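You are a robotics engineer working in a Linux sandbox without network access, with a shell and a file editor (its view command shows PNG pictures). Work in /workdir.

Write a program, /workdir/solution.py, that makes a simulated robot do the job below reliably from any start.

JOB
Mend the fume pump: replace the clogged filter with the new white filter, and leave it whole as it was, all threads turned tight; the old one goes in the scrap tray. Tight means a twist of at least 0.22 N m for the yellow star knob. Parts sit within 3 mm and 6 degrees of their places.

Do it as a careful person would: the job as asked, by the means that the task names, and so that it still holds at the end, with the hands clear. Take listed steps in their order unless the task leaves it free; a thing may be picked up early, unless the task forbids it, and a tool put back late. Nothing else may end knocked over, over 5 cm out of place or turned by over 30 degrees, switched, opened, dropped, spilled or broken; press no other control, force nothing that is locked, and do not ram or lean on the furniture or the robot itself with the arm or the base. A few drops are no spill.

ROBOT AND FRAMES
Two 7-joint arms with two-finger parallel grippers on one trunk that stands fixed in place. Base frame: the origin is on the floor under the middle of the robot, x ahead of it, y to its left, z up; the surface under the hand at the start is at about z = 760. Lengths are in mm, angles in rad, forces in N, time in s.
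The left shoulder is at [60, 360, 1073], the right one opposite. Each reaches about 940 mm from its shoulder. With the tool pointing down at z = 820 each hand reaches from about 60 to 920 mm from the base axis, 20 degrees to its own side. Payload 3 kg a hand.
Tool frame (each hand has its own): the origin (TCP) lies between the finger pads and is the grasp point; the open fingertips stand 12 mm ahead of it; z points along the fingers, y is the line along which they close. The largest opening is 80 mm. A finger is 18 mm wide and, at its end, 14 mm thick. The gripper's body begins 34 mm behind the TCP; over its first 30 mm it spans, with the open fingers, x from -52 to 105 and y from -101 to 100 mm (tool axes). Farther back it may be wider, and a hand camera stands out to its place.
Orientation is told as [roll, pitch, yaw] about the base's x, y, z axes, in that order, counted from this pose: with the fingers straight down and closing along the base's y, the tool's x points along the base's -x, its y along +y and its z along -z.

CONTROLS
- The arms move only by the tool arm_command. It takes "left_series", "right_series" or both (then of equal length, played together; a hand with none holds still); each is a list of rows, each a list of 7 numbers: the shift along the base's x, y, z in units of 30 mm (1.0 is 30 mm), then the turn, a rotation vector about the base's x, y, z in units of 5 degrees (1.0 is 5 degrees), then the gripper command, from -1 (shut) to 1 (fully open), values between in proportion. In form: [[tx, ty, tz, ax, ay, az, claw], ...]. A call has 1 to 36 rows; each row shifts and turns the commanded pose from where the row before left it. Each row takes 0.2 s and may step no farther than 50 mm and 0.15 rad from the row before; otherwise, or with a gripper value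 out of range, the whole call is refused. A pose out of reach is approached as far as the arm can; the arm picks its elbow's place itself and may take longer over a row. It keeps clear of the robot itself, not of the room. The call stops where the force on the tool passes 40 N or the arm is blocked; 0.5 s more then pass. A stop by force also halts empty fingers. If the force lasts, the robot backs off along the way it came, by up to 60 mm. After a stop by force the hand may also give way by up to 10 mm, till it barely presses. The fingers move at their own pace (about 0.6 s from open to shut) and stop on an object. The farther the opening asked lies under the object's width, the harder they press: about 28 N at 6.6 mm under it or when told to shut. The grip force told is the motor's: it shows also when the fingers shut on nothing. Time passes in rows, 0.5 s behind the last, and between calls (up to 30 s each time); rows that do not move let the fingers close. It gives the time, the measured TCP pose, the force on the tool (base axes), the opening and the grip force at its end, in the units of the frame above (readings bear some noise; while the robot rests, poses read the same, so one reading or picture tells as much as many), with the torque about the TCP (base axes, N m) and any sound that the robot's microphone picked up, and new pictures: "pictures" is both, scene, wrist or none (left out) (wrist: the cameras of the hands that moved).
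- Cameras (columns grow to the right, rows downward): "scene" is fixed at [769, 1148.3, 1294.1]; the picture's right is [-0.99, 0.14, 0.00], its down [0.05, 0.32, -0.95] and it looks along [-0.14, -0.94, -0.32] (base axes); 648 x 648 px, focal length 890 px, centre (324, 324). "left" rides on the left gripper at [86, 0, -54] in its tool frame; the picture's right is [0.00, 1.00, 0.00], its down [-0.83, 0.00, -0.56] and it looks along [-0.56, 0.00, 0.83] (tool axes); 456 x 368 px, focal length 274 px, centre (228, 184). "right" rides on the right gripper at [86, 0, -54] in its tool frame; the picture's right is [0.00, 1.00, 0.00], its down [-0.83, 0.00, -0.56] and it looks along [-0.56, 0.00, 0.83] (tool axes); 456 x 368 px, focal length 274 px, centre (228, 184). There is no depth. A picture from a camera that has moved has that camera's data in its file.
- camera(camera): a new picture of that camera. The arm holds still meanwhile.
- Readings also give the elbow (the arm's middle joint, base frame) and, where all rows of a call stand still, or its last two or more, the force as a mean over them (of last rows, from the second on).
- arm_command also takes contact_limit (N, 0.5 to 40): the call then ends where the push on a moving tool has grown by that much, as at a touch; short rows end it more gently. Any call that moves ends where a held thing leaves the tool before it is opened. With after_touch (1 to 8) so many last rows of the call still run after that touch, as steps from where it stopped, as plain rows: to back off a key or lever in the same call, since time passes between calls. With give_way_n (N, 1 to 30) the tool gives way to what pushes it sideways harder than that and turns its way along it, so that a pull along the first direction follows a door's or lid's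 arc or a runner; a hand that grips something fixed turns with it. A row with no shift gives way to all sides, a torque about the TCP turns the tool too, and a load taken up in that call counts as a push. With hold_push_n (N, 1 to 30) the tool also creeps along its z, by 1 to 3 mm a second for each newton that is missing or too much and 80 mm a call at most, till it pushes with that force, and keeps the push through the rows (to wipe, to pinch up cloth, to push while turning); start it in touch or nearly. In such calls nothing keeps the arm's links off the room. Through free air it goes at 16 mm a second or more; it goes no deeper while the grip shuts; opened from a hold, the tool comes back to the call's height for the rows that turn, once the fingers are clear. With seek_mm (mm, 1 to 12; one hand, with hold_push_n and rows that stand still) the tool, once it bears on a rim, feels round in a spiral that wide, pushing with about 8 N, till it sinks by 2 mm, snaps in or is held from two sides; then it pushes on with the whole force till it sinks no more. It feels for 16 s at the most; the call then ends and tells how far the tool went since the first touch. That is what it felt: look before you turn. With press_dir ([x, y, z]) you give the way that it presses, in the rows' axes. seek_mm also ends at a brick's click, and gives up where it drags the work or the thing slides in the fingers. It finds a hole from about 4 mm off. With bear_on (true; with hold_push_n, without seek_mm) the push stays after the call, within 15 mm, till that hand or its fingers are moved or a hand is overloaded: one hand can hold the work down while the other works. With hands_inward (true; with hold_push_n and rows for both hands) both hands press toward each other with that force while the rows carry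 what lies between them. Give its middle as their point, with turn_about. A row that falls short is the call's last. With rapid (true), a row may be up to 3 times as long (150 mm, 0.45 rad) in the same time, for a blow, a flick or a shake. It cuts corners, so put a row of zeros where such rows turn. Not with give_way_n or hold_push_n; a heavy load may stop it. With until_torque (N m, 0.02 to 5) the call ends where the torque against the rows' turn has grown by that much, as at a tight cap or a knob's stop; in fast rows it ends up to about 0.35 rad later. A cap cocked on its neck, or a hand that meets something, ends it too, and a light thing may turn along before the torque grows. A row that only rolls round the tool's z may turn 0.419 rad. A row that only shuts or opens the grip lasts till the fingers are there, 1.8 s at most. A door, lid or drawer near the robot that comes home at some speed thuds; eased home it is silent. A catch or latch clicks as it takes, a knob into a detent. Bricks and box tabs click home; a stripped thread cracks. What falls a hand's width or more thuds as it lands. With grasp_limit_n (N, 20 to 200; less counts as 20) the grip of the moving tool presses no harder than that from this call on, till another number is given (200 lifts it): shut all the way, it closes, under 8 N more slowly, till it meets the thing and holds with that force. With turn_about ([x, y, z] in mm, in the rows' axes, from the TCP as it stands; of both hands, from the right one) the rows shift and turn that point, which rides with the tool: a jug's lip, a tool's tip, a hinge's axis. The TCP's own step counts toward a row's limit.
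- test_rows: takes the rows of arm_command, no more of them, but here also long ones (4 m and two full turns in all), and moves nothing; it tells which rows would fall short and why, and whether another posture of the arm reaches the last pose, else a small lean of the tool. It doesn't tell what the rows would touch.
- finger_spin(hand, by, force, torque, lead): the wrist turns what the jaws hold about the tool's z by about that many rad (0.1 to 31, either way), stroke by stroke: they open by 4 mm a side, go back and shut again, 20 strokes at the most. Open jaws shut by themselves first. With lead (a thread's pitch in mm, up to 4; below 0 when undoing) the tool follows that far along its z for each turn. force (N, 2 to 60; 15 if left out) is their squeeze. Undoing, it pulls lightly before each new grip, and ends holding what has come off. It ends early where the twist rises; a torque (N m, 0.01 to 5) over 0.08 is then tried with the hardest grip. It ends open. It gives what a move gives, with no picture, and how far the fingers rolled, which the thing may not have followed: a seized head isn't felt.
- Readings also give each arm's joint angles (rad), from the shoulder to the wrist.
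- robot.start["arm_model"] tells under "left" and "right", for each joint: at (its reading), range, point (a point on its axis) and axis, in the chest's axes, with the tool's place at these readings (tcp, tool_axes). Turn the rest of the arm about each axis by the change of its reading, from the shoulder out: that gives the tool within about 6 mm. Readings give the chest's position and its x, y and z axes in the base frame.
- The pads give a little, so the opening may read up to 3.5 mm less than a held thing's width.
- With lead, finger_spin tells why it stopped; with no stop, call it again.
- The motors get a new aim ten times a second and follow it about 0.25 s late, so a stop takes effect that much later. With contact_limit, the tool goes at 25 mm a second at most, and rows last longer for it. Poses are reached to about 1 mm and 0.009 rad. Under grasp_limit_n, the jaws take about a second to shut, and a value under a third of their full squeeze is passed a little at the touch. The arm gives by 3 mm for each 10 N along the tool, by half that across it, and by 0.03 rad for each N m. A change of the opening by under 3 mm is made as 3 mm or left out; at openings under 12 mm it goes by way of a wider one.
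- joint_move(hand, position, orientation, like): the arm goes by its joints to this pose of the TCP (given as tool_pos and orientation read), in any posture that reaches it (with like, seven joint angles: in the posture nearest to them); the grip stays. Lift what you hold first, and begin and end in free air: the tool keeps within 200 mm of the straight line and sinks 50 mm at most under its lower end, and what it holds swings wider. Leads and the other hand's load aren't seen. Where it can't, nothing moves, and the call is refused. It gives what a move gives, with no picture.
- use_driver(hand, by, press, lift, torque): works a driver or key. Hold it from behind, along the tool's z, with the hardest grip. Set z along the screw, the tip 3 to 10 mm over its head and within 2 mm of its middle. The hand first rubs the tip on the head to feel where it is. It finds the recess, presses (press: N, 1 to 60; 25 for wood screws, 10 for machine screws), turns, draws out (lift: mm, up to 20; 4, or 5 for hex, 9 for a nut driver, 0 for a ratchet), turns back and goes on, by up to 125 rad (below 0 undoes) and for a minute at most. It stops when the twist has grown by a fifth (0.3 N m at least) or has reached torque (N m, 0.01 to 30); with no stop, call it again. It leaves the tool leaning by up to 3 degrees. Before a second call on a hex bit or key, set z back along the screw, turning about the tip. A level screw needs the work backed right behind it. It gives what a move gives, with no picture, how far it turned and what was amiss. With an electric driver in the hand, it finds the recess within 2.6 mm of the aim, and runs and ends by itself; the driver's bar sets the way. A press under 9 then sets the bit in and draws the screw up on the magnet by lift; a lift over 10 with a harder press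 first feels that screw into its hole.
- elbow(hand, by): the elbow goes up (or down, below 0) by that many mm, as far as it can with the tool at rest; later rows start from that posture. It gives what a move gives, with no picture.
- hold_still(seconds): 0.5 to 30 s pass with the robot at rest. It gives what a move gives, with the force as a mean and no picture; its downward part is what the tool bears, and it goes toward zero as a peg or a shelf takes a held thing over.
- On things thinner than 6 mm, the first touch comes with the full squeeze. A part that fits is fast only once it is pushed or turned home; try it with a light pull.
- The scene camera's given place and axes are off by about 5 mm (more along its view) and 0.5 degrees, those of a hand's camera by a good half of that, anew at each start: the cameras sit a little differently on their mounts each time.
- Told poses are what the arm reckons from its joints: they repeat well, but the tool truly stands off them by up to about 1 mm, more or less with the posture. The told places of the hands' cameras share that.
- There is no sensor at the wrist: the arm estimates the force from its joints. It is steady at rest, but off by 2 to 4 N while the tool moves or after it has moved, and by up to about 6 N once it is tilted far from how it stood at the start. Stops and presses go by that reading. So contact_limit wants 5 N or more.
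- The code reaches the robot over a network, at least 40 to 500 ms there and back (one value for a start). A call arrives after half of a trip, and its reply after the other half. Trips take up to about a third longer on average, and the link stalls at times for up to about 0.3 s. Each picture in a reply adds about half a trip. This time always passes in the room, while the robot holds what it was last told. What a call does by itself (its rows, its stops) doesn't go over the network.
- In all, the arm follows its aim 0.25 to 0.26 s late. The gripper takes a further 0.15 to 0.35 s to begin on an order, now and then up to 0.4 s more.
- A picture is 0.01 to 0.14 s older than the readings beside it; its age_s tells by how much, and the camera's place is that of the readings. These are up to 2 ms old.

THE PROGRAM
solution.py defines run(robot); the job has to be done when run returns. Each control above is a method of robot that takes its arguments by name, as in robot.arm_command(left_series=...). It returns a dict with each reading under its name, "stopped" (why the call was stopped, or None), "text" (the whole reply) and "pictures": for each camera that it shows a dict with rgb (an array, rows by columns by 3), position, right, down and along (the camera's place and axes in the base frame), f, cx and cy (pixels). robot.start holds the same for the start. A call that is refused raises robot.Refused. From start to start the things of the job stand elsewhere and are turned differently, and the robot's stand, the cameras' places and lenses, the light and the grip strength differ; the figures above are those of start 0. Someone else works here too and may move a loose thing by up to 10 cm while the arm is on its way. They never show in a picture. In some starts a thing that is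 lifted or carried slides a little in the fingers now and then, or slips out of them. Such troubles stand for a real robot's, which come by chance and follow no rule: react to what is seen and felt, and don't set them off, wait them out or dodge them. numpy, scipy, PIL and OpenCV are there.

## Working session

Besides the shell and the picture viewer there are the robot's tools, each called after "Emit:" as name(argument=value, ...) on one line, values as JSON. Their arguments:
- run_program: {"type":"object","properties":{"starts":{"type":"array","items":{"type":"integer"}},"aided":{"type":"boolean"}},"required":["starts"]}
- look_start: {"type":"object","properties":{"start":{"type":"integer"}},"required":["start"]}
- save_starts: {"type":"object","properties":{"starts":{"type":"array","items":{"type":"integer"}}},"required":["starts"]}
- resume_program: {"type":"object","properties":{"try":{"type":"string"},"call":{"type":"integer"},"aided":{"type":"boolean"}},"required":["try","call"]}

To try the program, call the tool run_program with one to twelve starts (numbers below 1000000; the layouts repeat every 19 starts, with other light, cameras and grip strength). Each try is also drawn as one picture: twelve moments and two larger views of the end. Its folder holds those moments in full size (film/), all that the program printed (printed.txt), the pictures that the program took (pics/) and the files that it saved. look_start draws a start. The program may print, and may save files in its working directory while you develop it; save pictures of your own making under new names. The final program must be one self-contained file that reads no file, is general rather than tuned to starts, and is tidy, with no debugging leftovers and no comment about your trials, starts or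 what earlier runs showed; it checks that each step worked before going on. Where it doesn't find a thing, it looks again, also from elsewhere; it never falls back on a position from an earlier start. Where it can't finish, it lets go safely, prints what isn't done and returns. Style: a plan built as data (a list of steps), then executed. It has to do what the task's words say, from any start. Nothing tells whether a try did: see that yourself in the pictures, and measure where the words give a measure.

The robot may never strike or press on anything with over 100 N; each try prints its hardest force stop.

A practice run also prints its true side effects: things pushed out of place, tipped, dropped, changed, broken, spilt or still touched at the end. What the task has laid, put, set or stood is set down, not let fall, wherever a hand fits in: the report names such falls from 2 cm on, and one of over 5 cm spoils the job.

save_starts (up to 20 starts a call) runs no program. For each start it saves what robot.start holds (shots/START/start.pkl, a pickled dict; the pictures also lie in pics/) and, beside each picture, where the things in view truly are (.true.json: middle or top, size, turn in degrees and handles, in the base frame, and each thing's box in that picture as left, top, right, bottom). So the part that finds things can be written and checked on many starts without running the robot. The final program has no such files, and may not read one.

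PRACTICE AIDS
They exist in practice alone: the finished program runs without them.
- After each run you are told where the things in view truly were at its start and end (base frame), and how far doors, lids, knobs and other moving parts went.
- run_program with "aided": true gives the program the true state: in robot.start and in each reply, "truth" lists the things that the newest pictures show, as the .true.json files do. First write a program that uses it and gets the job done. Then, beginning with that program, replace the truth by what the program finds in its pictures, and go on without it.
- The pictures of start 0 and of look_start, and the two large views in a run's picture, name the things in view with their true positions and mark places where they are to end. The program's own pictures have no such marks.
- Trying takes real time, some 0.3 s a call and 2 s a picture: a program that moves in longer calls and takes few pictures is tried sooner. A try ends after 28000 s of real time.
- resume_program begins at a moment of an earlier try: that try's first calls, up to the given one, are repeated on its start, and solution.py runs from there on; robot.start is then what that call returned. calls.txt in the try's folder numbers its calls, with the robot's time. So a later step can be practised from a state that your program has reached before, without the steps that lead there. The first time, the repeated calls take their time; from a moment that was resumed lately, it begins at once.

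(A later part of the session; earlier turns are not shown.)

Emit:
run_program(starts=[19,22], aided=true)

```text
start 19: the program ran to its end; ended at 759 s after 404 calls; force stops 0; side effects: none; picture: runs/008_start19/film.png
truly, at the start (base frame, mm): white filter middle [681.0, -156.0, 782.0], turned 121.0 degrees; clamp disc middle [735.0, 20.0, 877.0], turned -90.0 degrees; clear cover middle [735.0, 20.0, 861.0], turned -90.0 degrees; yellow star knob middle [735.0, 20.0, 912.0], turned -90.0 degrees; clogged filter middle [735.0, 20.0, 848.0], turned -90.0 degrees; scrap tray top [765.0, 265.0, 762.0], turned -90.0 degrees
truly, at the end (base frame, mm): white filter middle [716.0, -8.0, 848.0], turned 127.0 degrees; clamp disc middle [716.0, -8.0, 877.0], turned -71.0 degrees; clear cover middle [716.0, -8.0, 861.0], turned -102.0 degrees; yellow star knob middle [716.0, -8.0, 915.0], turned 12.0 degrees; clogged filter middle [774.0, 268.0, 784.0], turned -75.0 degrees; scrap tray top [765.0, 265.0, 762.0], turned -90.0 degrees; fume pump middle [722.0, 29.0, 836.0], turned -100.0 degrees; nut middle [893.0, 103.0, 765.0], turned -50.0 degrees; nut middle [908.0, 72.0, 765.0], turned -30.0 degrees; hex key middle [865.0, -140.0, 762.0], turned -85.0 degrees; bolt middle [928.0, 38.0, 768.0], turned 28.0 degrees; nut middle [902.0, 116.0, 765.0], turned -70.0 degrees; fixings tray middle [930.0, 80.0, 769.0], turned -90.0 degrees; bolt middle [944.0, 95.0, 768.0], turned 13.0 degrees; bolt middle [957.0, 62.0, 768.0], turned -62.0 degrees; cooling tray middle [950.0, -80.0, 768.0], turned -90.0 degrees
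truly, parts that move: parts scale tare button slides from 0 (shut) to 2 (open) mm: -0 at the start, -0 to -0 on the way, -0 at the end; cell tester button slides from 0 (shut) to 7 (open) mm: -0 at the start, -0 to -0 on the way, -0 at the end; reflow plate dial turns from 0 (shut) to 120 (open) degrees: 0 at the start, 0 to 0 on the way, 0 at the end; cell tester contact slides from 0 (shut) to 7 (open) mm: -0 at the start, -0 to -0 on the way, -0 at the end
[100] unscrew the knob: the fingers did not get hold of the yellow star knob
[468] screw the knob on tight: the yellow star knob does not go down the stud
[496] screw the knob on tight: the yellow star knob has not caught the thread
[521] screw the knob on tight: the yellow star knob has not caught the thread
[757] screw the knob on tight: the right hand did not get through (None)
[759] Not done: screw the knob on tight; take the hands away

start 22: the program ran to its end; ended at 319 s after 146 calls; force stops 0; side effects: pump clogged is still touched; picture: runs/008_start22/film.png
truly, at the start (base frame, mm): white filter middle [489.0, -95.0, 782.0], turned 102.0 degrees; clamp disc middle [585.0, 20.0, 877.0], turned -90.0 degrees; clear cover middle [585.0, 20.0, 861.0], turned -90.0 degrees; yellow star knob middle [585.0, 20.0, 912.0], turned -90.0 degrees; clogged filter middle [585.0, 20.0, 848.0], turned -90.0 degrees; scrap tray top [615.0, 265.0, 762.0], turned -90.0 degrees; scrap tray middle [615.0, 265.0, 770.0], turned -90.0 degrees; hex key middle [715.0, -140.0, 762.0], turned -85.0 degrees; fume pump middle [585.0, 57.0, 836.0], turned -90.0 degrees; marker pen middle [715.0, -300.0, 769.0], turned -94.0 degrees; pasted lamp board middle [780.0, -280.0, 762.0], turned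 -98.0 degrees
truly, at the end (base frame, mm): white filter middle [489.0, -95.0, 782.0], turned 102.0 degrees; clamp disc middle [636.0, -209.0, 767.0], turned -98.0 degrees; clear cover middle [596.0, -384.0, 800.0], turned -129.0 degrees; yellow star knob middle [546.0, -219.0, 771.0], turned -104.0 degrees; clogged filter middle [612.0, 258.0, 939.0], turned -133.0 degrees; scrap tray top [615.0, 265.0, 762.0], turned -90.0 degrees; scrap tray middle [615.0, 265.0, 770.0], turned -90.0 degrees; cross screwdriver middle [725.0, 260.0, 772.0], turned -87.0 degrees; pliers middle [792.0, 270.0, 768.0], turned -96.0 degrees; parts scale tare button middle [734.0, 405.0, 779.0], slid to -0.0 (shut 0.0, open 2.0); nut middle [747.0, 131.0, 765.0], turned -90.0 degrees; fume pump middle [585.0, 57.0, 836.0], turned -90.0 degrees; nut middle [752.0, 116.0, 765.0], turned -70.0 degrees; nut middle [743.0, 103.0, 765.0], turned -50.0 degrees; bolt middle [801.0, 122.0, 768.0], turned -16.0 degrees; nut middle [758.0, 72.0, 765.0], turned -30.0 degrees
truly, parts that move: parts scale tare button slides from 0 (shut) to 2 (open) mm: -0 at the start, -0 to -0 on the way, -0 at the end; cell tester button slides from 0 (shut) to 7 (open) mm: -0 at the start, -0 to -0 on the way, -0 at the end; reflow plate dial turns from 0 (shut) to 120 (open) degrees: 0 at the start, 0 to 0 on the way, 0 at the end; cell tester contact slides from 0 (shut) to 7 (open) mm: -0 at the start, -0 to -0 on the way, -0 at the end
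[280] put the clogged filter in the scrap tray: the clogged filter has slipped out of the fingers
[307] put the clogged filter in the scrap tray: the right hand did not get through (None)
[313] put the clogged filter in the scrap tray: the right hand did not get through (None)
[319] put the clogged filter in the scrap tray: the right hand did not get through (None)
[319] Not done: put the clogged filter in the scrap tray; fit the new filter; put the clamp disc back; put the cover back; screw the knob on tight; take the hands away
```

```bash
cd /workdir/runs && cat > ../dev/lg.sh <<'E'
#!/bin/sh
# usage: lg.sh run from to
awk -v a=$2 -v b=$3 '{t=substr($1,2)+0; if (t>=a && t<=b) print}' /workdir/runs/$1/log.txt | sed "s/{'contact_limit': \([0-9.]*\)}/cl\1/; s/the force on the tool changed by as much as was asked.*/TOUCH/; s/stopped in row \([0-9]*\) ([a-z]* hand): /row\1 /; s/the torque grew by the amount asked.*/TORQUE/; s/yellow star //; s/  */ /g; s/, /,/g" | cut -c1-${4:-170}
E
chmod +x ../dev/lg.sh; ../dev/lg.sh 008_start19 0 125
```

```text
[0.0 #0] STEP find the pump
[1.7 #1] l 5 [470.2,400.3,1090.1] [-0.2 0. -0.1] F [0.4,-1.4,0.2] T -0.01 gap 80.0 
[3.1 #2] r 4 [582.5,-114.8,1090.7] [-0.2 0.1 25.1] F [2.1,-0.4,3.3] T 0.04 gap 80.0 
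[4.0 #3] pic 0 right [582.4,-115.9,1089.5] gap 80.0
[4.0 #3] seek_wide fume pump [740.2 23.5 835.5] head 0 tilt 0.0 r=0.66 (0.3s) TRUE [735.0,57.0,836.0] yaw -90.0 tilt 0
[9.8 #4] r 24 [697.8,61.8,984.1] [ 0.2 14.9 -162.2] F [0.5,-1.4,1.4] T -0.05 gap 80.0 
[10.7 #5] pic 1 right [697.7,61.8,984.0] gap 80.0
[10.7 #5] seek_near fume pump None r=0.00 (0.0s) TRUE [735.0,57.0,836.0] yaw -90.0 tilt 0
[15.8 #6] r 21 [710.7,47.4,1009.1] [-0.1 -5.9 48. ] F [0.1,2.3,2.3] T -0.05 gap 80.0 
[16.7 #7] pic 2 right [711.0,47.4,1009.3] gap 80.0
[16.7 #7] seek_near fume pump [738.1 24.5 835.5] head 0 tilt 0.0 r=0.71 (0.0s) TRUE [735.0,57.0,836.0] yaw -90.0 tilt 0
[19.7 #8] r 11 [719.1,81.0,974.5] [ 0. -6.1 -27.4] F [2.4,-0.5,-0.9] T 0.04 gap 80.0 
[20.6 #9] pic 3 right [719.1,81.0,974.9] gap 80.0
[20.6 #9] seek_near fume pump [739.5 19.3 835.5] head -0 tilt 0.0 r=0.69 (0.1s) TRUE [735.0,57.0,836.0] yaw -90.0 tilt 0
[26.3 #10] r 23 [707.6,94.3,1021.6] [ 0. 15.3 142.7] F [1.1,1.7,1.7] T -0.11 gap 80.0 
[27.1 #11] pic 4 right [707.4,94.5,1021.2] gap 80.0
[27.1 #11] seek_near fume pump [732.5 21.7 835.5] head -0 tilt 0.0 r=0.58 (0.0s) TRUE [735.0,57.0,836.0] yaw -90.0 tilt 0
[27.1 #11] CAL [0.61,-1.1,-4.24,0.31,-0.28,-0.19] [735.9 20.7 760. ] -0.0 [0.94,0.93,0.86] TRUE [735.0,20.0,877.0] yaw -90.0 tilt 0
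[27.1 #11] STEP find the scrap tray
[32.1 #12] r 20 [469.3,-399.4,1089.3] [ 0.2 -0.2 -0.1] F [3.2,0.4,-0.2] T -0.07 gap 80.0 
[34.1 #13] l 6 [652.8,263.5,1089.9] [ 0.2 0.2 -9.2] F [-0.1,-0.1,-1.9] T -0.08 gap 80.0 
[35.0 #14] pic 5 left [651.9,264.2,1090.1] gap 80.0
[35.0 #14] seek_wide scrap tray [767.7 270.9 770. ] head -0 tilt 0.0 r=0.86 (0.4s) TRUE [765.0,265.0,770.0] yaw -90.0 tilt 0
[35.0 #14] STEP find the new filter
[37.6 #15] l 6 [469.6,399.3,1090.4] [0.1 0. 0.1] F [0.1,-1.4,-0.4] T -0.05 gap 80.0 
[39.8 #16] r 7 [653.3,-227.2,1090.4] [-0.2 0. 12.6] F [0.9,-3.2,1.9] T -0.04 gap 80.0 
[40.6 #17] pic 6 right [653.4,-227.9,1090.0] gap 80.0
[40.6 #17] seek_wide white filter [ 681.6 -155.5 781.6] head 0 tilt 0.0 r=0.86 (0.4s) TRUE [681.0,-156.0,782.0] yaw 121.0 tilt 0
[40.6 #17] STEP find free room on the bench
[42.7 #18] r 4 [650.5,-376.7,1090.5] [ 0.2 -0.3 -1.4] F [3.5,1.4,1.3] T -0.19 gap 80.0 
[43.6 #19] pic 7 right [650.6,-376.8,1090.1] gap 80.0
[43.6 #19] STEP unscrew the knob
[46.7 #20] r 11 [736.9,20.6,967.4] [ 0. 0.2 -0.3] F [2.7,1.1,1.9] T -0.08 gap 58.0 
[47.6 #21] pic 8 right [737.0,20.3,967.8] gap 58.0
[47.6 #21] seek_near fume pump [736.2 20.7 835.5] head 0 tilt 0.0 r=0.72 (0.0s) TRUE [735.0,57.0,836.0] yaw -90.0 tilt 0
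[47.6 #21] seek_near knob [735.2 20.8 911.7] head 28 tilt 0.0 r=0.70 (0.3s) TRUE [735.0,20.0,912.0] yaw -90.0 tilt 0
[49.5 #22] r 4 [736.2,20.7,952.9] [ 0. 0.3 29.1] F [2.2,0.2,1.3] T -0.03 gap 58.0 
[51.8 #23] r 8 cl8 [736.2,20.6,923.8] [ 0. -0.1 28.1] F [0.6,-0.1,1.6] T 0.07 gap 58.0 
[53.5 #24] r 1 [736.3,20.3,923.8] [ 0. -0.1 28.2] F [1.0,-0.8,0.3] T 0.08 gap 30.9 
[56.0 #25] r 9 [735.7,19.0,924.3] [ 0. -0.2 -160.5] F [-2.2,-5.5,1.6] T -0.01 gap 30.9 
[57.7 #26] r 1 [735.5,19.0,924.2] [ -0.1 -0.1 -160.6] F [3.4,-0.2,0.6] T -0.09 gap 47.9 
[58.6 #27] r 1 [736.0,23.0,923.7] [ -0.1 -0.1 -160.9] F [1.8,-0.2,1.3] T 0.01 gap 47.9 
[61.7 #28] r 12 [736.0,20.3,922.9] [ 0.5 0.2 -41.1] F [4.1,1.0,0.4] T 0.02 gap 47.9 
[63.5 #29] r 1 [735.5,20.1,923.3] [ 0.5 0.1 -40.7] F [-0.3,0.3,0.5] T -0.01 gap 30.9 
[66.7 #30] r 12 [738.9,18.0,923.9] [ 0.1 0. -160.5] F [3.1,-4.6,-0.3] T -0.07 gap 30.9 
[68.4 #31] r 1 [738.9,17.9,923.9] [ 0.1 0.1 -160.6] F [1.7,0.3,0.5] T -0.12 gap 47.9 
[69.2 #32] r 1 [733.7,23.3,924.6] [ -0.2 -0.4 -160.6] F [2.8,0.3,-0.3] T -0.01 gap 47.9 
[72.3 #33] r 12 [736.2,21.0,924.0] [ 0. 0.3 -40.8] F [1.0,0.0,0.1] T 0.03 gap 47.9 
[74.1 #34] r 1 [736.1,19.2,924.8] [ -0.1 0.2 -40.6] F [-2.8,-5.1,1.3] T 0.04 gap 30.7 
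[77.1 #35] r 12 [738.8,16.4,925.3] [ 0.4 -0.1 -160.6] F [4.8,-9.6,0.8] T 0.02 gap 30.9 
[78.8 #36] r 1 [738.7,16.6,925.8] [ 0.3 -0.1 -160.7] F [1.0,0.7,0.4] T -0.03 gap 47.9 
[79.7 #37] r 1 [734.5,23.8,924.2] [ 0. 0.1 -160.3] F [6.4,-4.1,0.3] T -0.11 gap 48.7 
[82.8 #38] r 12 [734.3,23.9,924.7] [ -0.2 -0.1 -40.8] F [1.8,2.3,1.7] T -0.09 gap 47.9 
[84.7 #39] r 1 [734.3,21.0,926.7] [ -0.4 -0.2 -40.9] F [-5.3,-5.9,6.6] T -0.19 gap 31.9 
[92.1 #40] r 34 [741.9,16.6,927.9] [ 0.9 0.1 -160.7] F [7.9,-14.3,6.5] T 0.12 gap 30.9 
[94.4 #41] r 1 [742.0,13.3,925.9] [ 0.3 0.1 -160.6] F [0.6,0.3,2.0] T 0.04 gap 47.9 
[95.2 #42] r 1 [736.0,24.6,927.7] [ 0.2 0.1 -160.4] F [6.9,-15.1,6.8] T 0.09 gap 50.2 
[98.3 #43] r 12 [733.8,26.1,928.9] [ -0.5 -0.5 -41.1] F [5.7,-3.4,4.9] T 0.05 gap 47.7 
[99.8 #44] r 1 [733.0,29.5,924.3] [ -0.3 -0.2 -41. ] F [6.8,3.4,0.5] T 0.01 gap 0.0 
[99.8 #44] PRINT unscrew the knob: the fingers did not get hold of the knob
[101.9 #45] r 1 [733.9,33.1,930.1] [ -0.2 -0.4 -41.3] F [8.1,9.0,7.8] T -0.09 gap 78.1 
[102.8 #46] r 1 [731.7,31.1,945.3] [ 0.4 -0.2 -41.3] F [5.8,6.5,-3.5] T -0.24 gap 78.8 
[102.8 #46] STEP unscrew the knob
[104.2 #47] r 1 [735.7,17.7,972.8] [ -0.8 0. -39.4] F [1.4,1.9,0.6] T 0.04 gap 57.8 
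[105.1 #48] pic 9 right [735.7,17.7,972.6] gap 57.8
[105.1 #48] seek_near fume pump None r=0.00 (0.0s) TRUE [716.0,30.0,836.0] yaw -95.0 tilt 0
[105.1 #48] seek_near knob None r=0.00 (0.0s) TRUE [713.0,-7.0,915.0] yaw -102.0 tilt 0
[107.9 #49] r 10 [661.7,-20.9,1089.7] [ 0.3 0.2 29.7] F [3.3,-1.5,1.0] T -0.02 gap 57.8 
[108.8 #50] pic 10 right [662.0,-20.8,1089.8] gap 57.8
[108.8 #50] seek_wide fume pump [713.7 -6.3 835.5] head -5 tilt 0.0 r=0.74 (0.3s) TRUE [716.0,30.0,836.0] yaw -95.0 tilt 0
[110.6 #51] r 4 [713.8,-6.2,971.1] [ 0.1 -0.2 14.5] F [1.2,-0.8,-0.9] T -0.05 gap 57.8 
[111.5 #52] pic 11 right [713.6,-6.6,970.7] gap 57.8
[111.5 #52] seek_near fume pump [713.7 -6.5 835.5] head -5 tilt 0.0 r=0.73 (0.0s) TRUE [716.0,30.0,836.0] yaw -95.0 tilt 0
[111.5 #52] seek_near knob [713.3 -6.6 914.5] head -163 tilt 0.0 r=0.73 (0.3s) TRUE [713.0,-7.0,915.0] yaw -102.0 tilt 0
[112.8 #53] r 1 [713.6,-6.9,955.8] [-0.2 -0.1 16.9] F [-0.2,0.8,-0.4] T 0.04 gap 57.8 
[115.1 #54] r 8 cl8 [713.7,-5.6,925.3] [-0.3 0. 16.8] F [2.0,-0.4,-0.6] T 0.03 gap 57.8 
[116.9 #55] r 1 [713.9,-6.8,924.7] [-0.2 0.3 16.8] F [1.9,-4.5,0.4] T 0.09 gap 30.9 
[119.3 #56] r 9 [713.7,-8.0,925.4] [ 0.2 0.1 -161.8] F [-0.8,-8.1,1.6] T -0.01 gap 30.9 
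[121.1 #57] r 1 [713.8,-7.8,925.3] [ 0.1 0.2 -161.6] F [0.7,-0.2,1.8] T -0.04 gap 47.9 
[122.0 #58] r 1 [713.8,-4.4,927.0] [ 0.2 -0.4 -161.6] F [0.4,1.2,-1.8] T -0.01 gap 47.9 
[125.0 #59] r 12 [713.4,-6.6,927.3] [ -0.2 0.1 -42.3] F [0.5,-0.5,0.6] T 0.05 gap 47.9 
```

```bash
cd /workdir/runs && grep -m1 -o "the commanded pose.*" 003_start3/printed.txt 006_start3/printed.txt | cut -c1-250; ../dev/lg.sh 008_start19 195 470 150 | grep -v "^\S* \S* [lr] [0-9]* \[" 
```

```text
[205.8 #91] r 10 cl6 [712.6,-7.3,942.2] [ -0.1 -0.3 -161.5] F [-0.3,1.4,0.7] T -0.08 gap 30.9 
[205.8 #91] STEP set the knob aside
[213.9 #93] pic 12 right [751.5,-274.7,837.9] gap 30.9
[213.9 #93] seek_held knob [ 750.9 -274.3 826.3] head -173 tilt 0.6 r=0.85 (0.5s) TRUE [749.0,-275.0,828.0] yaw -113.0 tilt 1
[219.5 #95] r 16 cl6.0 [752.1,-274.3,780.4] [0. 0.5 7.3] F [4.1,0.8,0.2] T 0.07 gap 30.9 row16 TOUCH
[220.7 #96] r 3 cl6.0 [752.4,-274.2,780.4] [0. 0.5 7.3] F [4.2,1.1,0.0] T 0.07 gap 30.9 row2 TOUCH
[223.7 #99] pic 13 right [751.8,-274.4,825.3] gap 47.9
[223.7 #99] seek_near knob [ 749.9 -274. 770.7] head -172 tilt 0.0 r=0.85 (0.2s) TRUE [750.0,-274.0,771.0] yaw -113.0 tilt 0
[223.7 #99] STEP set the cover aside
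[228.2 #101] pic 14 right [714.0,-6.3,948.2] gap 52.9
[228.2 #101] seek_near fume pump [715. -5.3 835.5] head -6 tilt 0.0 r=0.69 (0.0s) TRUE [718.0,31.0,836.0] yaw -96.0 tilt 0
[228.2 #101] seek_near clear cover [713.8 -5.9 860.2] head -6 tilt 0.0 r=0.80 (0.0s) TRUE [714.0,-6.0,861.0] yaw -98.0 tilt 0
[231.6 #103] r 8 cl8 [714.6,-5.8,902.0] [ 0. 0. 28.7] F [2.0,-0.9,1.8] T 0.04 gap 52.9 
[238.0 #105] r 20 cl10 [714.1,-5.8,1001.6] [ 0. 0. 28.7] F [0.9,-1.3,-2.1] T -0.11 gap 27.1 
[243.6 #107] pic 15 right [685.8,-433.9,897.0] gap 27.1
[243.6 #107] seek_held clear cover [ 685.8 -433.3 854.4] head -42 tilt 0.1 r=0.81 (0.4s) TRUE [685.0,-434.0,855.0] yaw -133.0 tilt 0
[248.6 #109] r 15 cl6.0 [686.3,-434.4,841.9] [-0.1 0. -6.8] F [-0.4,0.6,0.4] T 0.11 gap 27.1 row15 TOUCH
[249.8 #110] r 3 cl6.0 [686.0,-434.4,841.9] [-0.1 0. -6.8] F [1.0,0.8,0.1] T 0.08 gap 27.1 row3 TOUCH
[253.0 #113] pic 16 right [685.5,-434.1,886.9] gap 43.0
[253.0 #113] seek_near clear cover [ 685.6 -433.6 800.2] head -42 tilt 0.0 r=0.81 (0.0s) TRUE [686.0,-434.0,800.0] yaw -134.0 tilt 0
[253.0 #113] STEP set the clamp disc aside
[257.9 #115] pic 17 right [714.2,-6.7,931.5] gap 43.0
[257.9 #115] seek_near fume pump [715.2 -5.1 835.5] head -6 tilt 0.0 r=0.77 (0.0s) TRUE [718.0,31.0,836.0] yaw -96.0 tilt 0
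[257.9 #115] seek_near clamp disc [714.2 -5.5 876.9] head -6 tilt 0.0 r=0.70 (0.1s) TRUE [714.0,-6.0,877.0] yaw -90.0 tilt 0
[261.3 #117] r 8 cl8 [715.0,-5.3,885.9] [-0.2 0.1 28.4] F [-1.0,-0.2,1.3] T 0.07 gap 43.0 
[266.2 #119] r 10 cl10 [715.1,-5.4,935.4] [ 0. 0.3 28.5] F [1.5,0.1,-1.4] T 0.0 gap 18.1 
[270.8 #121] pic 18 right [646.2,-273.1,830.7] gap 18.1
[270.8 #121] seek_held clamp disc [ 645.5 -273.1 820.6] head -6 tilt 0.5 r=0.78 (0.3s) TRUE [645.0,-274.0,822.0] yaw -86.0 tilt 0
[275.7 #123] r 16 cl6.0 [646.4,-274.1,776.3] [ 0. 0.2 28.2] F [3.2,0.2,-0.2] T 0.08 gap 18.1 row15 TOUCH
[276.9 #124] r 3 cl6.0 [646.6,-274.1,776.3] [ 0. 0.2 28.2] F [2.9,-0.4,-0.4] T 0.02 gap 18.1 row2 TOUCH
[280.1 #127] pic 19 right [647.1,-274.1,821.1] gap 34.0
[280.1 #127] seek_near clamp disc [ 645.2 -274.2 766.9] head -6 tilt 0.0 r=0.70 (0.1s) TRUE [645.0,-274.0,767.0] yaw -86.0 tilt 0
[280.1 #127] STEP put the clogged filter in the scrap tray
[290.1 #130] pic 20 left [678.1,51.8,983.3] gap 80.0
[290.1 #130] seek_near fume pump None r=0.00 (0.0s) TRUE [718.0,31.0,836.0] yaw -96.0 tilt 0
[296.0 #132] pic 21 left [688.9,68.2,1010.9] gap 80.0
[296.0 #132] seek_near fume pump [716.6 -1.9 835.5] head -6 tilt 0.0 r=0.61 (0.1s) TRUE [718.0,31.0,836.0] yaw -96.0 tilt 0
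[300.1 #134] pic 22 left [700.8,35.2,974.5] gap 80.0
[300.1 #134] seek_near fume pump [711.9 -1.3 835.5] head -6 tilt 0.0 r=0.67 (0.1s) TRUE [718.0,31.0,836.0] yaw -96.0 tilt 0
[306.4 #136] pic 23 left [689.2,21.3,1020.8] gap 80.0
[306.4 #136] seek_near fume pump None r=0.00 (0.0s) TRUE [718.0,31.0,836.0] yaw -96.0 tilt 0
[311.8 #138] pic 24 left [683.6,48.2,999.3] gap 80.0
[311.8 #138] seek_near fume pump [714.7 -1. 835.5] head -6 tilt 0.0 r=0.59 (0.1s) TRUE [718.0,31.0,836.0] yaw -96.0 tilt 0
[311.8 #138] CAL [-2.05,-0.06,1.79,0.2,-0.3,-0.24] [714. -4.4 760. ] -6.0 [0.83,0.88,0.87] TRUE [645.0,-274.0,767.0] yaw -86.0 tilt 0
[315.3 #140] pic 25 left [714.5,-4.7,917.8] gap 77.1
[315.3 #140] seek_near fume pump [714.1 -4.1 835.5] head -6 tilt 0.0 r=0.51 (0.0s) TRUE [718.0,31.0,836.0] yaw -96.0 tilt 0
[315.3 #140] seek_near clogged filter [713.5 -3.7 847.6] head -6 tilt 0.0 r=0.50 (0.1s) TRUE [714.0,-5.0,848.0] yaw -96.0 tilt 0
[318.7 #142] l 8 cl8 [713.6,-2.9,873.6] [ -0.2 -30. -29.2] F [0.6,-1.3,-0.1] T 0.25 gap 77.1 
[325.1 #144] l 19 cl10 [713.4,-2.6,965.8] [ 0.1 -29.7 -29.4] F [1.0,-1.8,-2.2] T -0.06 gap 50.8 
[328.9 #146] pic 26 left [662.3,284.3,973.4] gap 50.8
[328.9 #146] seek_near scrap tray [773.3 266.9 770. ] head -0 tilt 0.0 r=0.66 (0.1s) TRUE [765.0,265.0,770.0] yaw -90.0 tilt 0
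[332.4 #148] pic 27 left [772.9,267.4,865.2] gap 50.8
[332.4 #148] seek_held clogged filter [774.9 267.9 838.2] head 16 tilt 0.2 r=0.65 (0.6s) TRUE [775.0,267.0,839.0] yaw -74.0 tilt 1
[337.7 #150] l 16 cl6.0 [771.6,267.8,810.5] [ -0.2 -29.9 -7.3] F [0.4,-0.5,0.2] T 0.19 gap 50.8 row15 TOUCH
[338.9 #151] l 3 cl6.0 [771.9,267.4,810.4] [ -0.2 -29.9 -7.3] F [2.1,-0.7,-0.1] T 0.19 gap 50.6 row3 TOUCH
[341.9 #154] pic 28 left [771.2,267.0,855.4] gap 66.8
[341.9 #154] seek_near clogged filter [774.1 269.6 783.6] head 16 tilt 0.0 r=0.63 (0.1s) TRUE [774.0,268.0,784.0] yaw -75.0 tilt 0
[341.9 #154] STEP fit the new filter
[349.7 #157] pic 29 right [681.6,-155.0,852.1] gap 77.3
[349.7 #157] seek_near white filter [ 681.2 -155.8 781.6] head 0 tilt 0.0 r=0.78 (0.1s) TRUE [681.0,-156.0,782.0] yaw 121.0 tilt 0
[353.1 #159] r 8 cl8 [681.3,-156.0,807.2] [ 0.2 -30.1 18.3] F [2.6,0.4,2.3] T 0.07 gap 77.3 
[358.5 #162] pic 30 right [630.9,-40.9,977.0] gap 50.0
[358.5 #162] seek_held white filter [630.9 -40.7 951.4] head 10 tilt 0.2 r=0.59 (0.7s) TRUE [630.0,-41.0,952.0] yaw 131.0 tilt 0
[358.5 #162] seek_near fume pump [715.6 -5.3 835.5] head -6 tilt 0.0 r=0.78 (0.0s) TRUE [718.0,31.0,836.0] yaw -96.0 tilt 0
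[366.8 #164] r 25 cl6.0 [715.0,-4.8,873.4] [ -0.1 -29.9 28.8] F [1.8,-1.0,1.2] T 0.05 gap 50.0 row25 TOUCH
[370.0 #167] pic 31 right [714.6,-4.7,918.6] gap 67.0
[370.0 #167] seek_near fume pump [715.4 -5.2 835.5] head -6 tilt 0.0 r=0.74 (0.0s) TRUE [718.0,31.0,836.0] yaw -96.0 tilt 0
[370.0 #167] seek_near white filter [715.2 -5. 847.6] head 10 tilt 0.0 r=0.57 (0.1s) TRUE [714.0,-5.0,848.0] yaw 131.0 tilt 0
[370.0 #167] STEP put the clamp disc back
[374.6 #169] pic 32 right [645.2,-274.1,821.4] gap 43.9
[374.6 #169] seek_near clamp disc [ 645.6 -274. 766.9] head -6 tilt 0.0 r=0.71 (0.1s) TRUE [645.0,-274.0,767.0] yaw -86.0 tilt 0
[378.2 #171] r 8 cl8 [645.9,-274.2,776.4] [-0.3 0.1 8.6] F [2.5,-1.1,-1.0] T 0.04 gap 43.9 
[384.0 #174] pic 33 right [732.8,13.8,946.5] gap 19.1
[384.0 #174] seek_held clamp disc [732.4 14.2 936.5] head 14 tilt 0.4 r=0.79 (0.6s) TRUE [732.0,14.0,937.0] yaw -66.0 tilt 0
[384.0 #174] seek_near fume pump [715. -5.3 835.5] head -6 tilt 0.0 r=0.73 (0.0s) TRUE [718.0,31.0,836.0] yaw -96.0 tilt 0
[389.7 #176] r 14 cl6.0 [714.9,-5.7,886.1] [ 0.1 0.2 28.1] F [3.0,0.3,0.6] T 0.0 gap 19.1 row14 TOUCH
[392.9 #179] pic 34 right [714.9,-5.6,930.9] gap 34.0
[392.9 #179] seek_near fume pump [715. -5. 835.5] head -6 tilt 0.0 r=0.77 (0.0s) TRUE [718.0,31.0,836.0] yaw -96.0 tilt 0
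[392.9 #179] seek_near clamp disc [714.8 -5. 876.9] head 13 tilt 0.0 r=0.68 (0.1s) TRUE [714.0,-6.0,877.0] yaw -67.0 tilt 0
[392.9 #179] STEP put the cover back
[397.9 #181] pic 35 right [684.9,-433.8,888.3] gap 53.1
[397.9 #181] seek_near clear cover [ 685.7 -433.6 800.2] head -42 tilt 0.0 r=0.82 (0.0s) TRUE [686.0,-434.0,800.0] yaw -134.0 tilt 0
[401.3 #183] r 8 cl8 [685.9,-433.8,842.8] [ 0. 0. -6.6] F [1.5,0.1,1.0] T -0.02 gap 53.1 
[408.6 #186] pic 36 right [710.3,1.2,1012.4] gap 27.1
[408.6 #186] seek_held clear cover [710.1 2.1 969.4] head -5 tilt 0.3 r=0.76 (0.5s) TRUE [710.0,2.0,970.0] yaw -97.0 tilt 0
[408.6 #186] seek_near fume pump [715.1 -4.9 835.5] head -6 tilt 0.0 r=0.69 (0.0s) TRUE [718.0,31.0,836.0] yaw -96.0 tilt 0
[415.2 #188] r 27 cl6.0 [715.5,-5.8,927.4] [ 0. 0.2 28.3] F [1.4,-1.1,0.6] T 0.03 gap 27.1 row22 TOUCH
[416.9 #189] r 8 cl6.0 [715.0,-5.8,915.9] [-0.4 -0.2 28.8] F [1.1,0.6,0.3] T -0.12 gap 27.1 row5 TOUCH
[418.7 #190] r 5 cl6.0 [715.1,-5.8,902.9] [ 0.3 -0.2 28.3] F [4.1,-0.9,2.0] T 0.05 gap 27.1 row5 TOUCH
[421.9 #193] pic 37 right [715.2,-5.4,947.9] gap 43.0
[421.9 #193] seek_near fume pump [714.9 -5.1 835.5] head -6 tilt 0.0 r=0.70 (0.0s) TRUE [718.0,31.0,836.0] yaw -96.0 tilt 0
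[421.9 #193] seek_near clear cover [714.7 -5.2 860.2] head -6 tilt 0.0 r=0.80 (0.1s) TRUE [715.0,-6.0,861.0] yaw -99.0 tilt 0
[421.9 #193] STEP screw the knob on tight
[426.5 #195] pic 38 right [749.5,-274.4,827.1] gap 58.2
[426.5 #195] seek_near knob [ 749.9 -273.9 770.7] head -173 tilt 0.0 r=0.85 (0.2s) TRUE [750.0,-274.0,771.0] yaw -113.0 tilt 0
[430.0 #197] r 8 cl8 [749.7,-274.9,782.2] [0. 0.1 7. ] F [2.9,0.5,1.0] T 0.05 gap 58.2 
[436.4 #200] pic 39 right [731.1,13.4,952.5] gap 30.9
[436.4 #200] seek_held knob [731.4 13.9 940.4] head -151 tilt 0.2 r=0.74 (0.6s) TRUE [731.0,14.0,941.0] yaw -91.0 tilt 0
[436.4 #200] seek_near fume pump [715.1 -5.1 835.5] head -6 tilt 0.0 r=0.70 (0.0s) TRUE [718.0,31.0,836.0] yaw -96.0 tilt 0
[444.3 #202] r 5 cl6.0 [715.3,-5.8,933.4] [ -0.1 0.1 -161.5] F [0.6,1.4,-4.4] T 0.06 gap 30.7 row4 TOUCH
[445.5 #203] r 3 cl6.0 [715.1,-4.9,935.8] [ 0. 0.2 -161.4] F [2.5,-1.2,0.0] T 0.06 gap 30.7 row3 TOUCH
[450.9 #204] r 2 {'hold_push_n': 8,'seek_mm': 4,'press_dir': [0,0,-1]} [714.7,-5.8,933.5] [ 0. 0.7 -161.4] F [5.2,1.9,-0.5] T -0.02 gap 30.7 row2 it s
[452.1 #205] r 3 cl6.0 [714.8,-5.7,933.3] [ 0. 0.4 -161.4] F [1.7,0.0,-0.4] T -0.03 gap 30.7 row3 TOUCH
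[453.4 #206] r 3 cl6.0 [714.9,-5.7,933.3] [ -0.2 0.1 -161.4] F [3.7,1.1,1.2] T 0.0 gap 30.7 row3 TOUCH
[459.8 #207] r 2 {'hold_push_n': 8,'seek_mm': 4,'press_dir': [0,0,-1]} [717.0,-7.7,933.4] [ 0.4 -0.2 -161.7] F [0.7,-2.1,2.2] T -0.06 gap 30.7 row2 it
[461.0 #208] r 3 cl6.0 [717.0,-7.9,933.3] [ -0.1 0.1 -161.7] F [1.5,-1.2,0.4] T -0.12 gap 30.7 row3 TOUCH
[462.2 #209] r 3 cl6.0 [717.0,-7.9,933.3] [ -0.1 0.1 -161.7] F [2.0,-0.7,0.6] T -0.11 gap 30.7 row3 TOUCH
[467.6 #210] r 2 {'hold_push_n': 8,'seek_mm': 4,'press_dir': [0,0,-1]} [716.5,-9.1,933.4] [ -0.2 0.8 -161.1] F [5.2,-0.4,1.9] T -0.03 gap 30.7 row2 it
[467.6 #210] PRINT screw the knob on tight: the knob does not go down the stud
[467.6 #210] STEP screw the knob on tight
[468.7 #211] r 2 cl10 [716.2,-8.8,941.6] [ -0.2 0.8 -161.1] F [1.0,1.0,1.7] T -0.1 gap 30.7 
```

```bash
cd /workdir/runs && ../dev/lg.sh 008_start22 262 309 230
```

```text
[263.0 #117] r 15 cl6.0 [635.6,-208.2,776.2] [-0.2 -0.5 14.5] F [-0.2,-0.4,-1.0] T 0.15 gap 18.5 row15 TOUCH
[264.4 #118] r 3 cl6.0 [635.6,-208.0,776.2] [-0.2 -0.6 14.5] F [0.0,0.3,-1.8] T 0.15 gap 18.0 row2 TOUCH
[265.8 #119] r 1 [635.0,-208.1,775.9] [ 0. -0.2 14.5] F [0.5,-0.2,-2.6] T 0.13 gap 33.8 
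[267.1 #120] r 2 [635.6,-207.8,820.6] [ 0. -0.2 14.5] F [0.4,0.3,-1.7] T 0.03 gap 33.8 
[268.1 #121] pic 17 right [635.5,-207.9,820.7] gap 33.8
[268.1 #121] seek_near clamp disc [ 635. -208.5 766.9] head -21 tilt 0.0 r=0.72 (0.1s) TRUE [636.0,-209.0,767.0] yaw -98.0 tilt 0
[268.1 #121] STEP put the clogged filter in the scrap tray
[271.9 #122] r 13 [582.7,20.2,918.5] [ -0.1 -30.1 36.1] F [0.1,0.9,-1.7] T -0.04 gap 77.5 
[272.9 #123] pic 18 right [582.7,19.9,917.9] gap 77.5
[272.9 #123] seek_near fume pump [584.3 20.2 835.5] head 0 tilt 0.0 r=0.76 (0.0s) TRUE [585.0,57.0,836.0] yaw -90.0 tilt 0
[272.9 #123] seek_near clogged filter [583.3 21. 847.6] head 0 tilt 0.0 r=0.63 (0.0s) TRUE [585.0,21.0,848.0] yaw -90.0 tilt 0
[274.2 #124] r 1 [584.0,20.7,903.7] [ -0.1 -30. 36.1] F [1.0,0.4,-2.0] T 0.16 gap 77.5 
[276.6 #125] r 8 cl8 [583.0,21.1,872.6] [ 0.3 -30.3 36.3] F [0.8,1.1,-1.3] T 0.07 gap 77.5 
[278.6 #126] r 1 [583.1,21.1,873.1] [ 0.4 -30.4 36.2] F [0.9,1.2,1.8] T 0.01 gap 50.9 
[280.4 #127] r 19 cl10 [582.9,21.1,898.8] [ -0.1 -30. 35.9] F [1.2,0.9,-2.2] T 0.03 gap 40.8 row6 the held thing left the tool; the commanded pose is now the stopped in row 6 (right hand): the held thing left the tool; the command
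[280.4 #127] PRINT put the clogged filter in the scrap tray: the clogged filter has slipped out of the fingers
[282.2 #128] r 1 [583.2,21.5,898.5] [ 0.1 -30. 35.8] F [0.2,0.7,-2.1] T 0.04 gap 79.7 
[283.4 #129] r 2 [582.6,21.2,952.2] [ 0.1 -29.9 35.8] F [0.7,0.7,-2.0] T -0.06 gap 79.7 
[283.4 #129] STEP put the clogged filter in the scrap tray
[285.6 #130] r 5 [514.1,-28.9,1091.4] [-0.3 -0.3 36.3] F [0.7,-0.6,-1.3] T 0.22 gap 79.7 
[286.7 #131] pic 19 right [514.1,-29.1,1091.2] gap 79.7
[286.7 #131] seek_wide clogged filter [582.3 20.9 847.6] head -7 tilt 0.0 r=0.62 (0.4s) TRUE [584.0,20.0,848.0] yaw -94.0 tilt 0
[289.5 #132] r 7 [582.5,21.2,918.1] [ 0. -30.1 36.1] F [0.1,1.5,-1.4] T 0.01 gap 76.8 
[290.6 #133] pic 20 right [582.3,21.0,917.6] gap 76.8
[290.6 #133] seek_near fume pump [584. 19.9 835.5] head 0 tilt 0.0 r=0.76 (0.0s) TRUE [585.0,57.0,836.0] yaw -90.0 tilt 0
[290.6 #133] seek_near clogged filter [582.7 20.2 847.6] head -7 tilt 0.0 r=0.62 (0.1s) TRUE [584.0,20.0,848.0] yaw -94.0 tilt 0
[292.0 #134] r 1 [583.3,20.1,902.7] [ 0.1 -30.1 36. ] F [0.4,-0.3,-0.6] T 0.14 gap 76.8 
[294.6 #135] r 8 cl8 [581.7,20.2,873.5] [ 0.1 -30. 36.1] F [1.8,0.1,-0.6] T 0.23 gap 76.8 
[296.5 #136] r 1 [581.9,20.3,873.9] [ -0.1 -30. 36.1] F [1.6,-0.4,1.9] T 0.22 gap 50.4 
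[301.3 #137] r 19 cl10 [582.4,19.6,966.4] [ 0.2 -29.5 36. ] F [1.1,0.9,-2.1] T 0.0 gap 49.7 
[303.5 #138] r 7 [541.5,182.8,972.4] [ 0.1 -30.2 48. ] F [0.7,-0.6,-1.5] T 0.13 gap 49.7 
[304.5 #139] pic 21 right [541.3,182.7,973.2] gap 49.7
[304.5 #139] seek_near scrap tray [616.5 264.4 770. ] head 0 tilt 0.0 r=0.87 (0.0s) TRUE [615.0,265.0,770.0] yaw -90.0 tilt 0
[307.1 #140] r 12 [610.3,258.6,973.6] [ -0.3 -30. 2.4] F [0.5,0.5,-1.6] T -0.06 gap 49.7 
[307.1 #140] PRINT put the clogged filter in the scrap tray: the right hand did not get through (None)
[307.1 #140] STEP put the clogged filter in the scrap tray
```

```bash
cd /workdir/dev; wc -l *.py; cat p2_motion.py
```

```text
  1114 clean.py
    22 e1.py
    12 e2.py
    79 e3.py
    38 e4.py
    38 e5.py
    66 lib0.py
    74 mock.py
    13 mont.py
   534 p1_old.py
   479 p1_vision.py
   146 p2_motion.py
   489 p3_job.py
    63 p9_dev.py
    37 t1.py
    22 t10.py
    13 t11.py
     9 t2.py
    16 t3.py
    25 t4.py
    15 t5.py
    34 t6.py
     9 t7.py
    11 t8.py
    18 t9.py
    33 util.py
    24 vt.py
  3433 total


# ---------------------------------------------------------------- the arms

class Trouble(Exception):
    """Something has gone wrong that is worth another try."""


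POINTING_DOWN = np.diag([-1.0, 1.0, -1.0])
CAMERA = np.array([86.0, 0.0, -54.0])
HAND_BODY = np.array([(-52, -101, -200), (105, 101, -34)])
SHOULDER_SPAN, ARM_SPAN, WRIST_SPAN = 88.0, 711.0, 207.0


@dataclass
class Stance:
    """How the tool stands: its point, its yaw, and its lean about the line along which it closes."""
    p: np.ndarray
    yaw: float
    lean: float

    @property
    def pose(self):
        return Pose(turn(UP, self.yaw) @ turn((0, -1, 0), self.lean) @ POINTING_DOWN, self.p)

    def raised(self, by):
        return replace(self, p=self.p + by * UP)

    def at_least(self, z):
        return self.raised(max(z - self.p[2], 0))

    def towards(self, goal, step):
        """Stances on the straight way to a goal, one for each row."""
        count = max(1, int(np.ceil(max(np.linalg.norm(goal.p - self.p) / step,
                                       np.hypot(goal.yaw - self.yaw, goal.lean - self.lean) / 7.5))))
        return [Stance(*row) for row in zip(*(np.linspace(a, b, count + 1)[1:] for a, b in
                                              ((self.p, goal.p), (self.yaw, goal.yaw), (self.lean, goal.lean))))]

    def clearance(self, points, gap):
        """How near the hand comes to any of the points when it goes down to this stance."""
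        fingers = np.array([(-12, -gap / 2 - 18, -34), (12, gap / 2 + 18, 12)])
        local = np.concatenate([self.raised(z).pose.local(points) for z in (0, 15, 30, 45, 60)])
        return min(np.linalg.norm(local - np.clip(local, *box), axis=1).min() for box in (HAND_BODY, fingers))


class Arm:
    def __init__(self, robot, side):
        self.robot, self.side, self.readings = robot, side, robot.start
        self.sense = 1 if side == "right" else -1
        self.shoulder = np.array([60.0, -360.0 * self.sense, 1073.0])
        self.home = Stance(np.array([470.0, -400.0 * self.sense, 1090.0]), 0.0, 0.0)
        self.opening = 80.0
        self.mount = np.zeros(6)
        self.held = None       # the part between the fingers
        self.in_hand = None    # its pose in the tool's frame

    def read(self, name):
        return np.array(self.readings[f"{self.side}_{name}"], float)

    @property
    def tool(self):
        return Pose(Rotation.from_euler("xyz", self.read("orientation")).as_matrix() @ POINTING_DOWN,
                    self.read("tool_pos"))

    @property
    def stance(self):
        """The present stance; the wrist joint tells which whole turn the yaw is in."""
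        _, pitch, yaw = np.degrees(self.read("orientation"))
        rough = self.bearing(self.tool.p) + self.sense * (12 - np.degrees(self.read("joint angles")[6]))
        return Stance(self.tool.p, rough + wrap(yaw - rough), -pitch)

    def bearing(self, place):
        return np.degrees(np.arctan2(place[1] - self.shoulder[1], place[0] - self.shoulder[0]))

    def yaws(self, place):
        """The yaws that the wrist allows over a place, in rising order."""
        return np.sort(self.bearing(place) + self.sense * np.arange(-70, 171, 10))

    def within_reach(self, stance):
        """The stance itself if the arm reaches it, else the nearest one towards the shoulder."""
        wrist = stance.p - WRIST_SPAN * stance.pose.R[:, 2] - self.shoulder
        excess = np.hypot(*wrist[:2]) - SHOULDER_SPAN - np.sqrt(ARM_SPAN ** 2 - wrist[2] ** 2)
        return replace(stance, p=stance.p - max(excess, 0) * unit(at_height(wrist, 0)))

    def reaches(self, *stances):
        return all(apart(self.within_reach(stance).p, stance.p) < 0.01 for stance in stances)

    def watching(self, place, z, yaw=None, lean=0.0, slant=24.0):
        """A stance at height z whose camera sees a place at that slant, or the nearest one in reach."""
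        stance = Stance(at_height(place, z), self.bearing(place) if yaw is None else yaw, lean)
        camera = stance.pose.place(CAMERA)
        ahead = (camera[2] - place[2]) * np.tan(np.radians(slant)) * turn(UP, stance.yaw)[:, 0]
        return self.within_reach(replace(stance, p=stance.p + at_height(place - camera - ahead, 0)))

    def carrying(self, place, yaw):
        """The stance in which the held part stands upright with its foot at a place."""
        axis, height = self.in_hand.R[:, 2], self.held.drums[1].low
        stance = Stance(place + height * UP, yaw, np.degrees(np.arctan2(-axis[0], -axis[2])))
        stance.p -= stance.pose.R @ self.in_hand.place(height * UP)
        return stance

    def play(self, stances, **options):
        """Goes through the stances, one a row.  Tells whether the robot stopped on the way."""
        for first in range(0, len(stances), 36):
            poses = [self.tool] + [stance.pose for stance in stances[first:first + 36]]
            self.command([[*(b.p - a.p) / 30, *Rotation.from_matrix(b.R @ a.R.T).as_rotvec(degrees=True) / 5]
                          for a, b in zip(poses, poses[1:])], **options)
            if self.readings["stopped"]:
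                return True
        return False

    def command(self, steps, pictures="none", **options):
        rows = [[*map(float, step), self.opening / 40 - 1] for step in steps]
        self.readings = self.robot.arm_command(**{f"{self.side}_series": rows}, pictures=pictures, **options)
        if self.has_lost_hold():
            raise Trouble(f"the {self.held.name} has slipped out of the fingers")

    def has_lost_hold(self):
        return self.held is not None and self.read("finger_gap") < self.held.grip_width - 7

    def move(self, *goals):
        """Goes through free air by way of the goals."""
        path = [self.stance]
        for goal in goals:
            path += path[-1].towards(goal, 35 if self.held else 40) + [goal]
        path = [self.within_reach(stance) for stance in path[1:-1]]
        if self.play(path) or np.linalg.norm(self.tool.p - path[-1].p) > 8:
            raise Trouble(f"the {self.side} hand did not get through ({self.readings['stopped']})")

    def feel(self, goal, force=6.0, step=4.0):
        """Goes slowly to a goal, but only as far as a touch.  Gives the distance that is left."""
        left = np.inf
        for _ in range(3):
            stopped = self.play(self.stance.towards(goal, step), contact_limit=force)
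            left, before = np.linalg.norm(goal.p - self.tool.p), left
            if not stopped or left < 6.5 or before - left < 1.5:
                break
        return left

    def jaws(self, opening):
        self.opening = min(opening, 80.0)
        self.command([[0] * 6])

    def look(self):
        self.command([[0] * 6], pictures="wrist")
        return View(self.readings["pictures"][self.side], self.tool, self.read("finger_gap"), self.mount)
```

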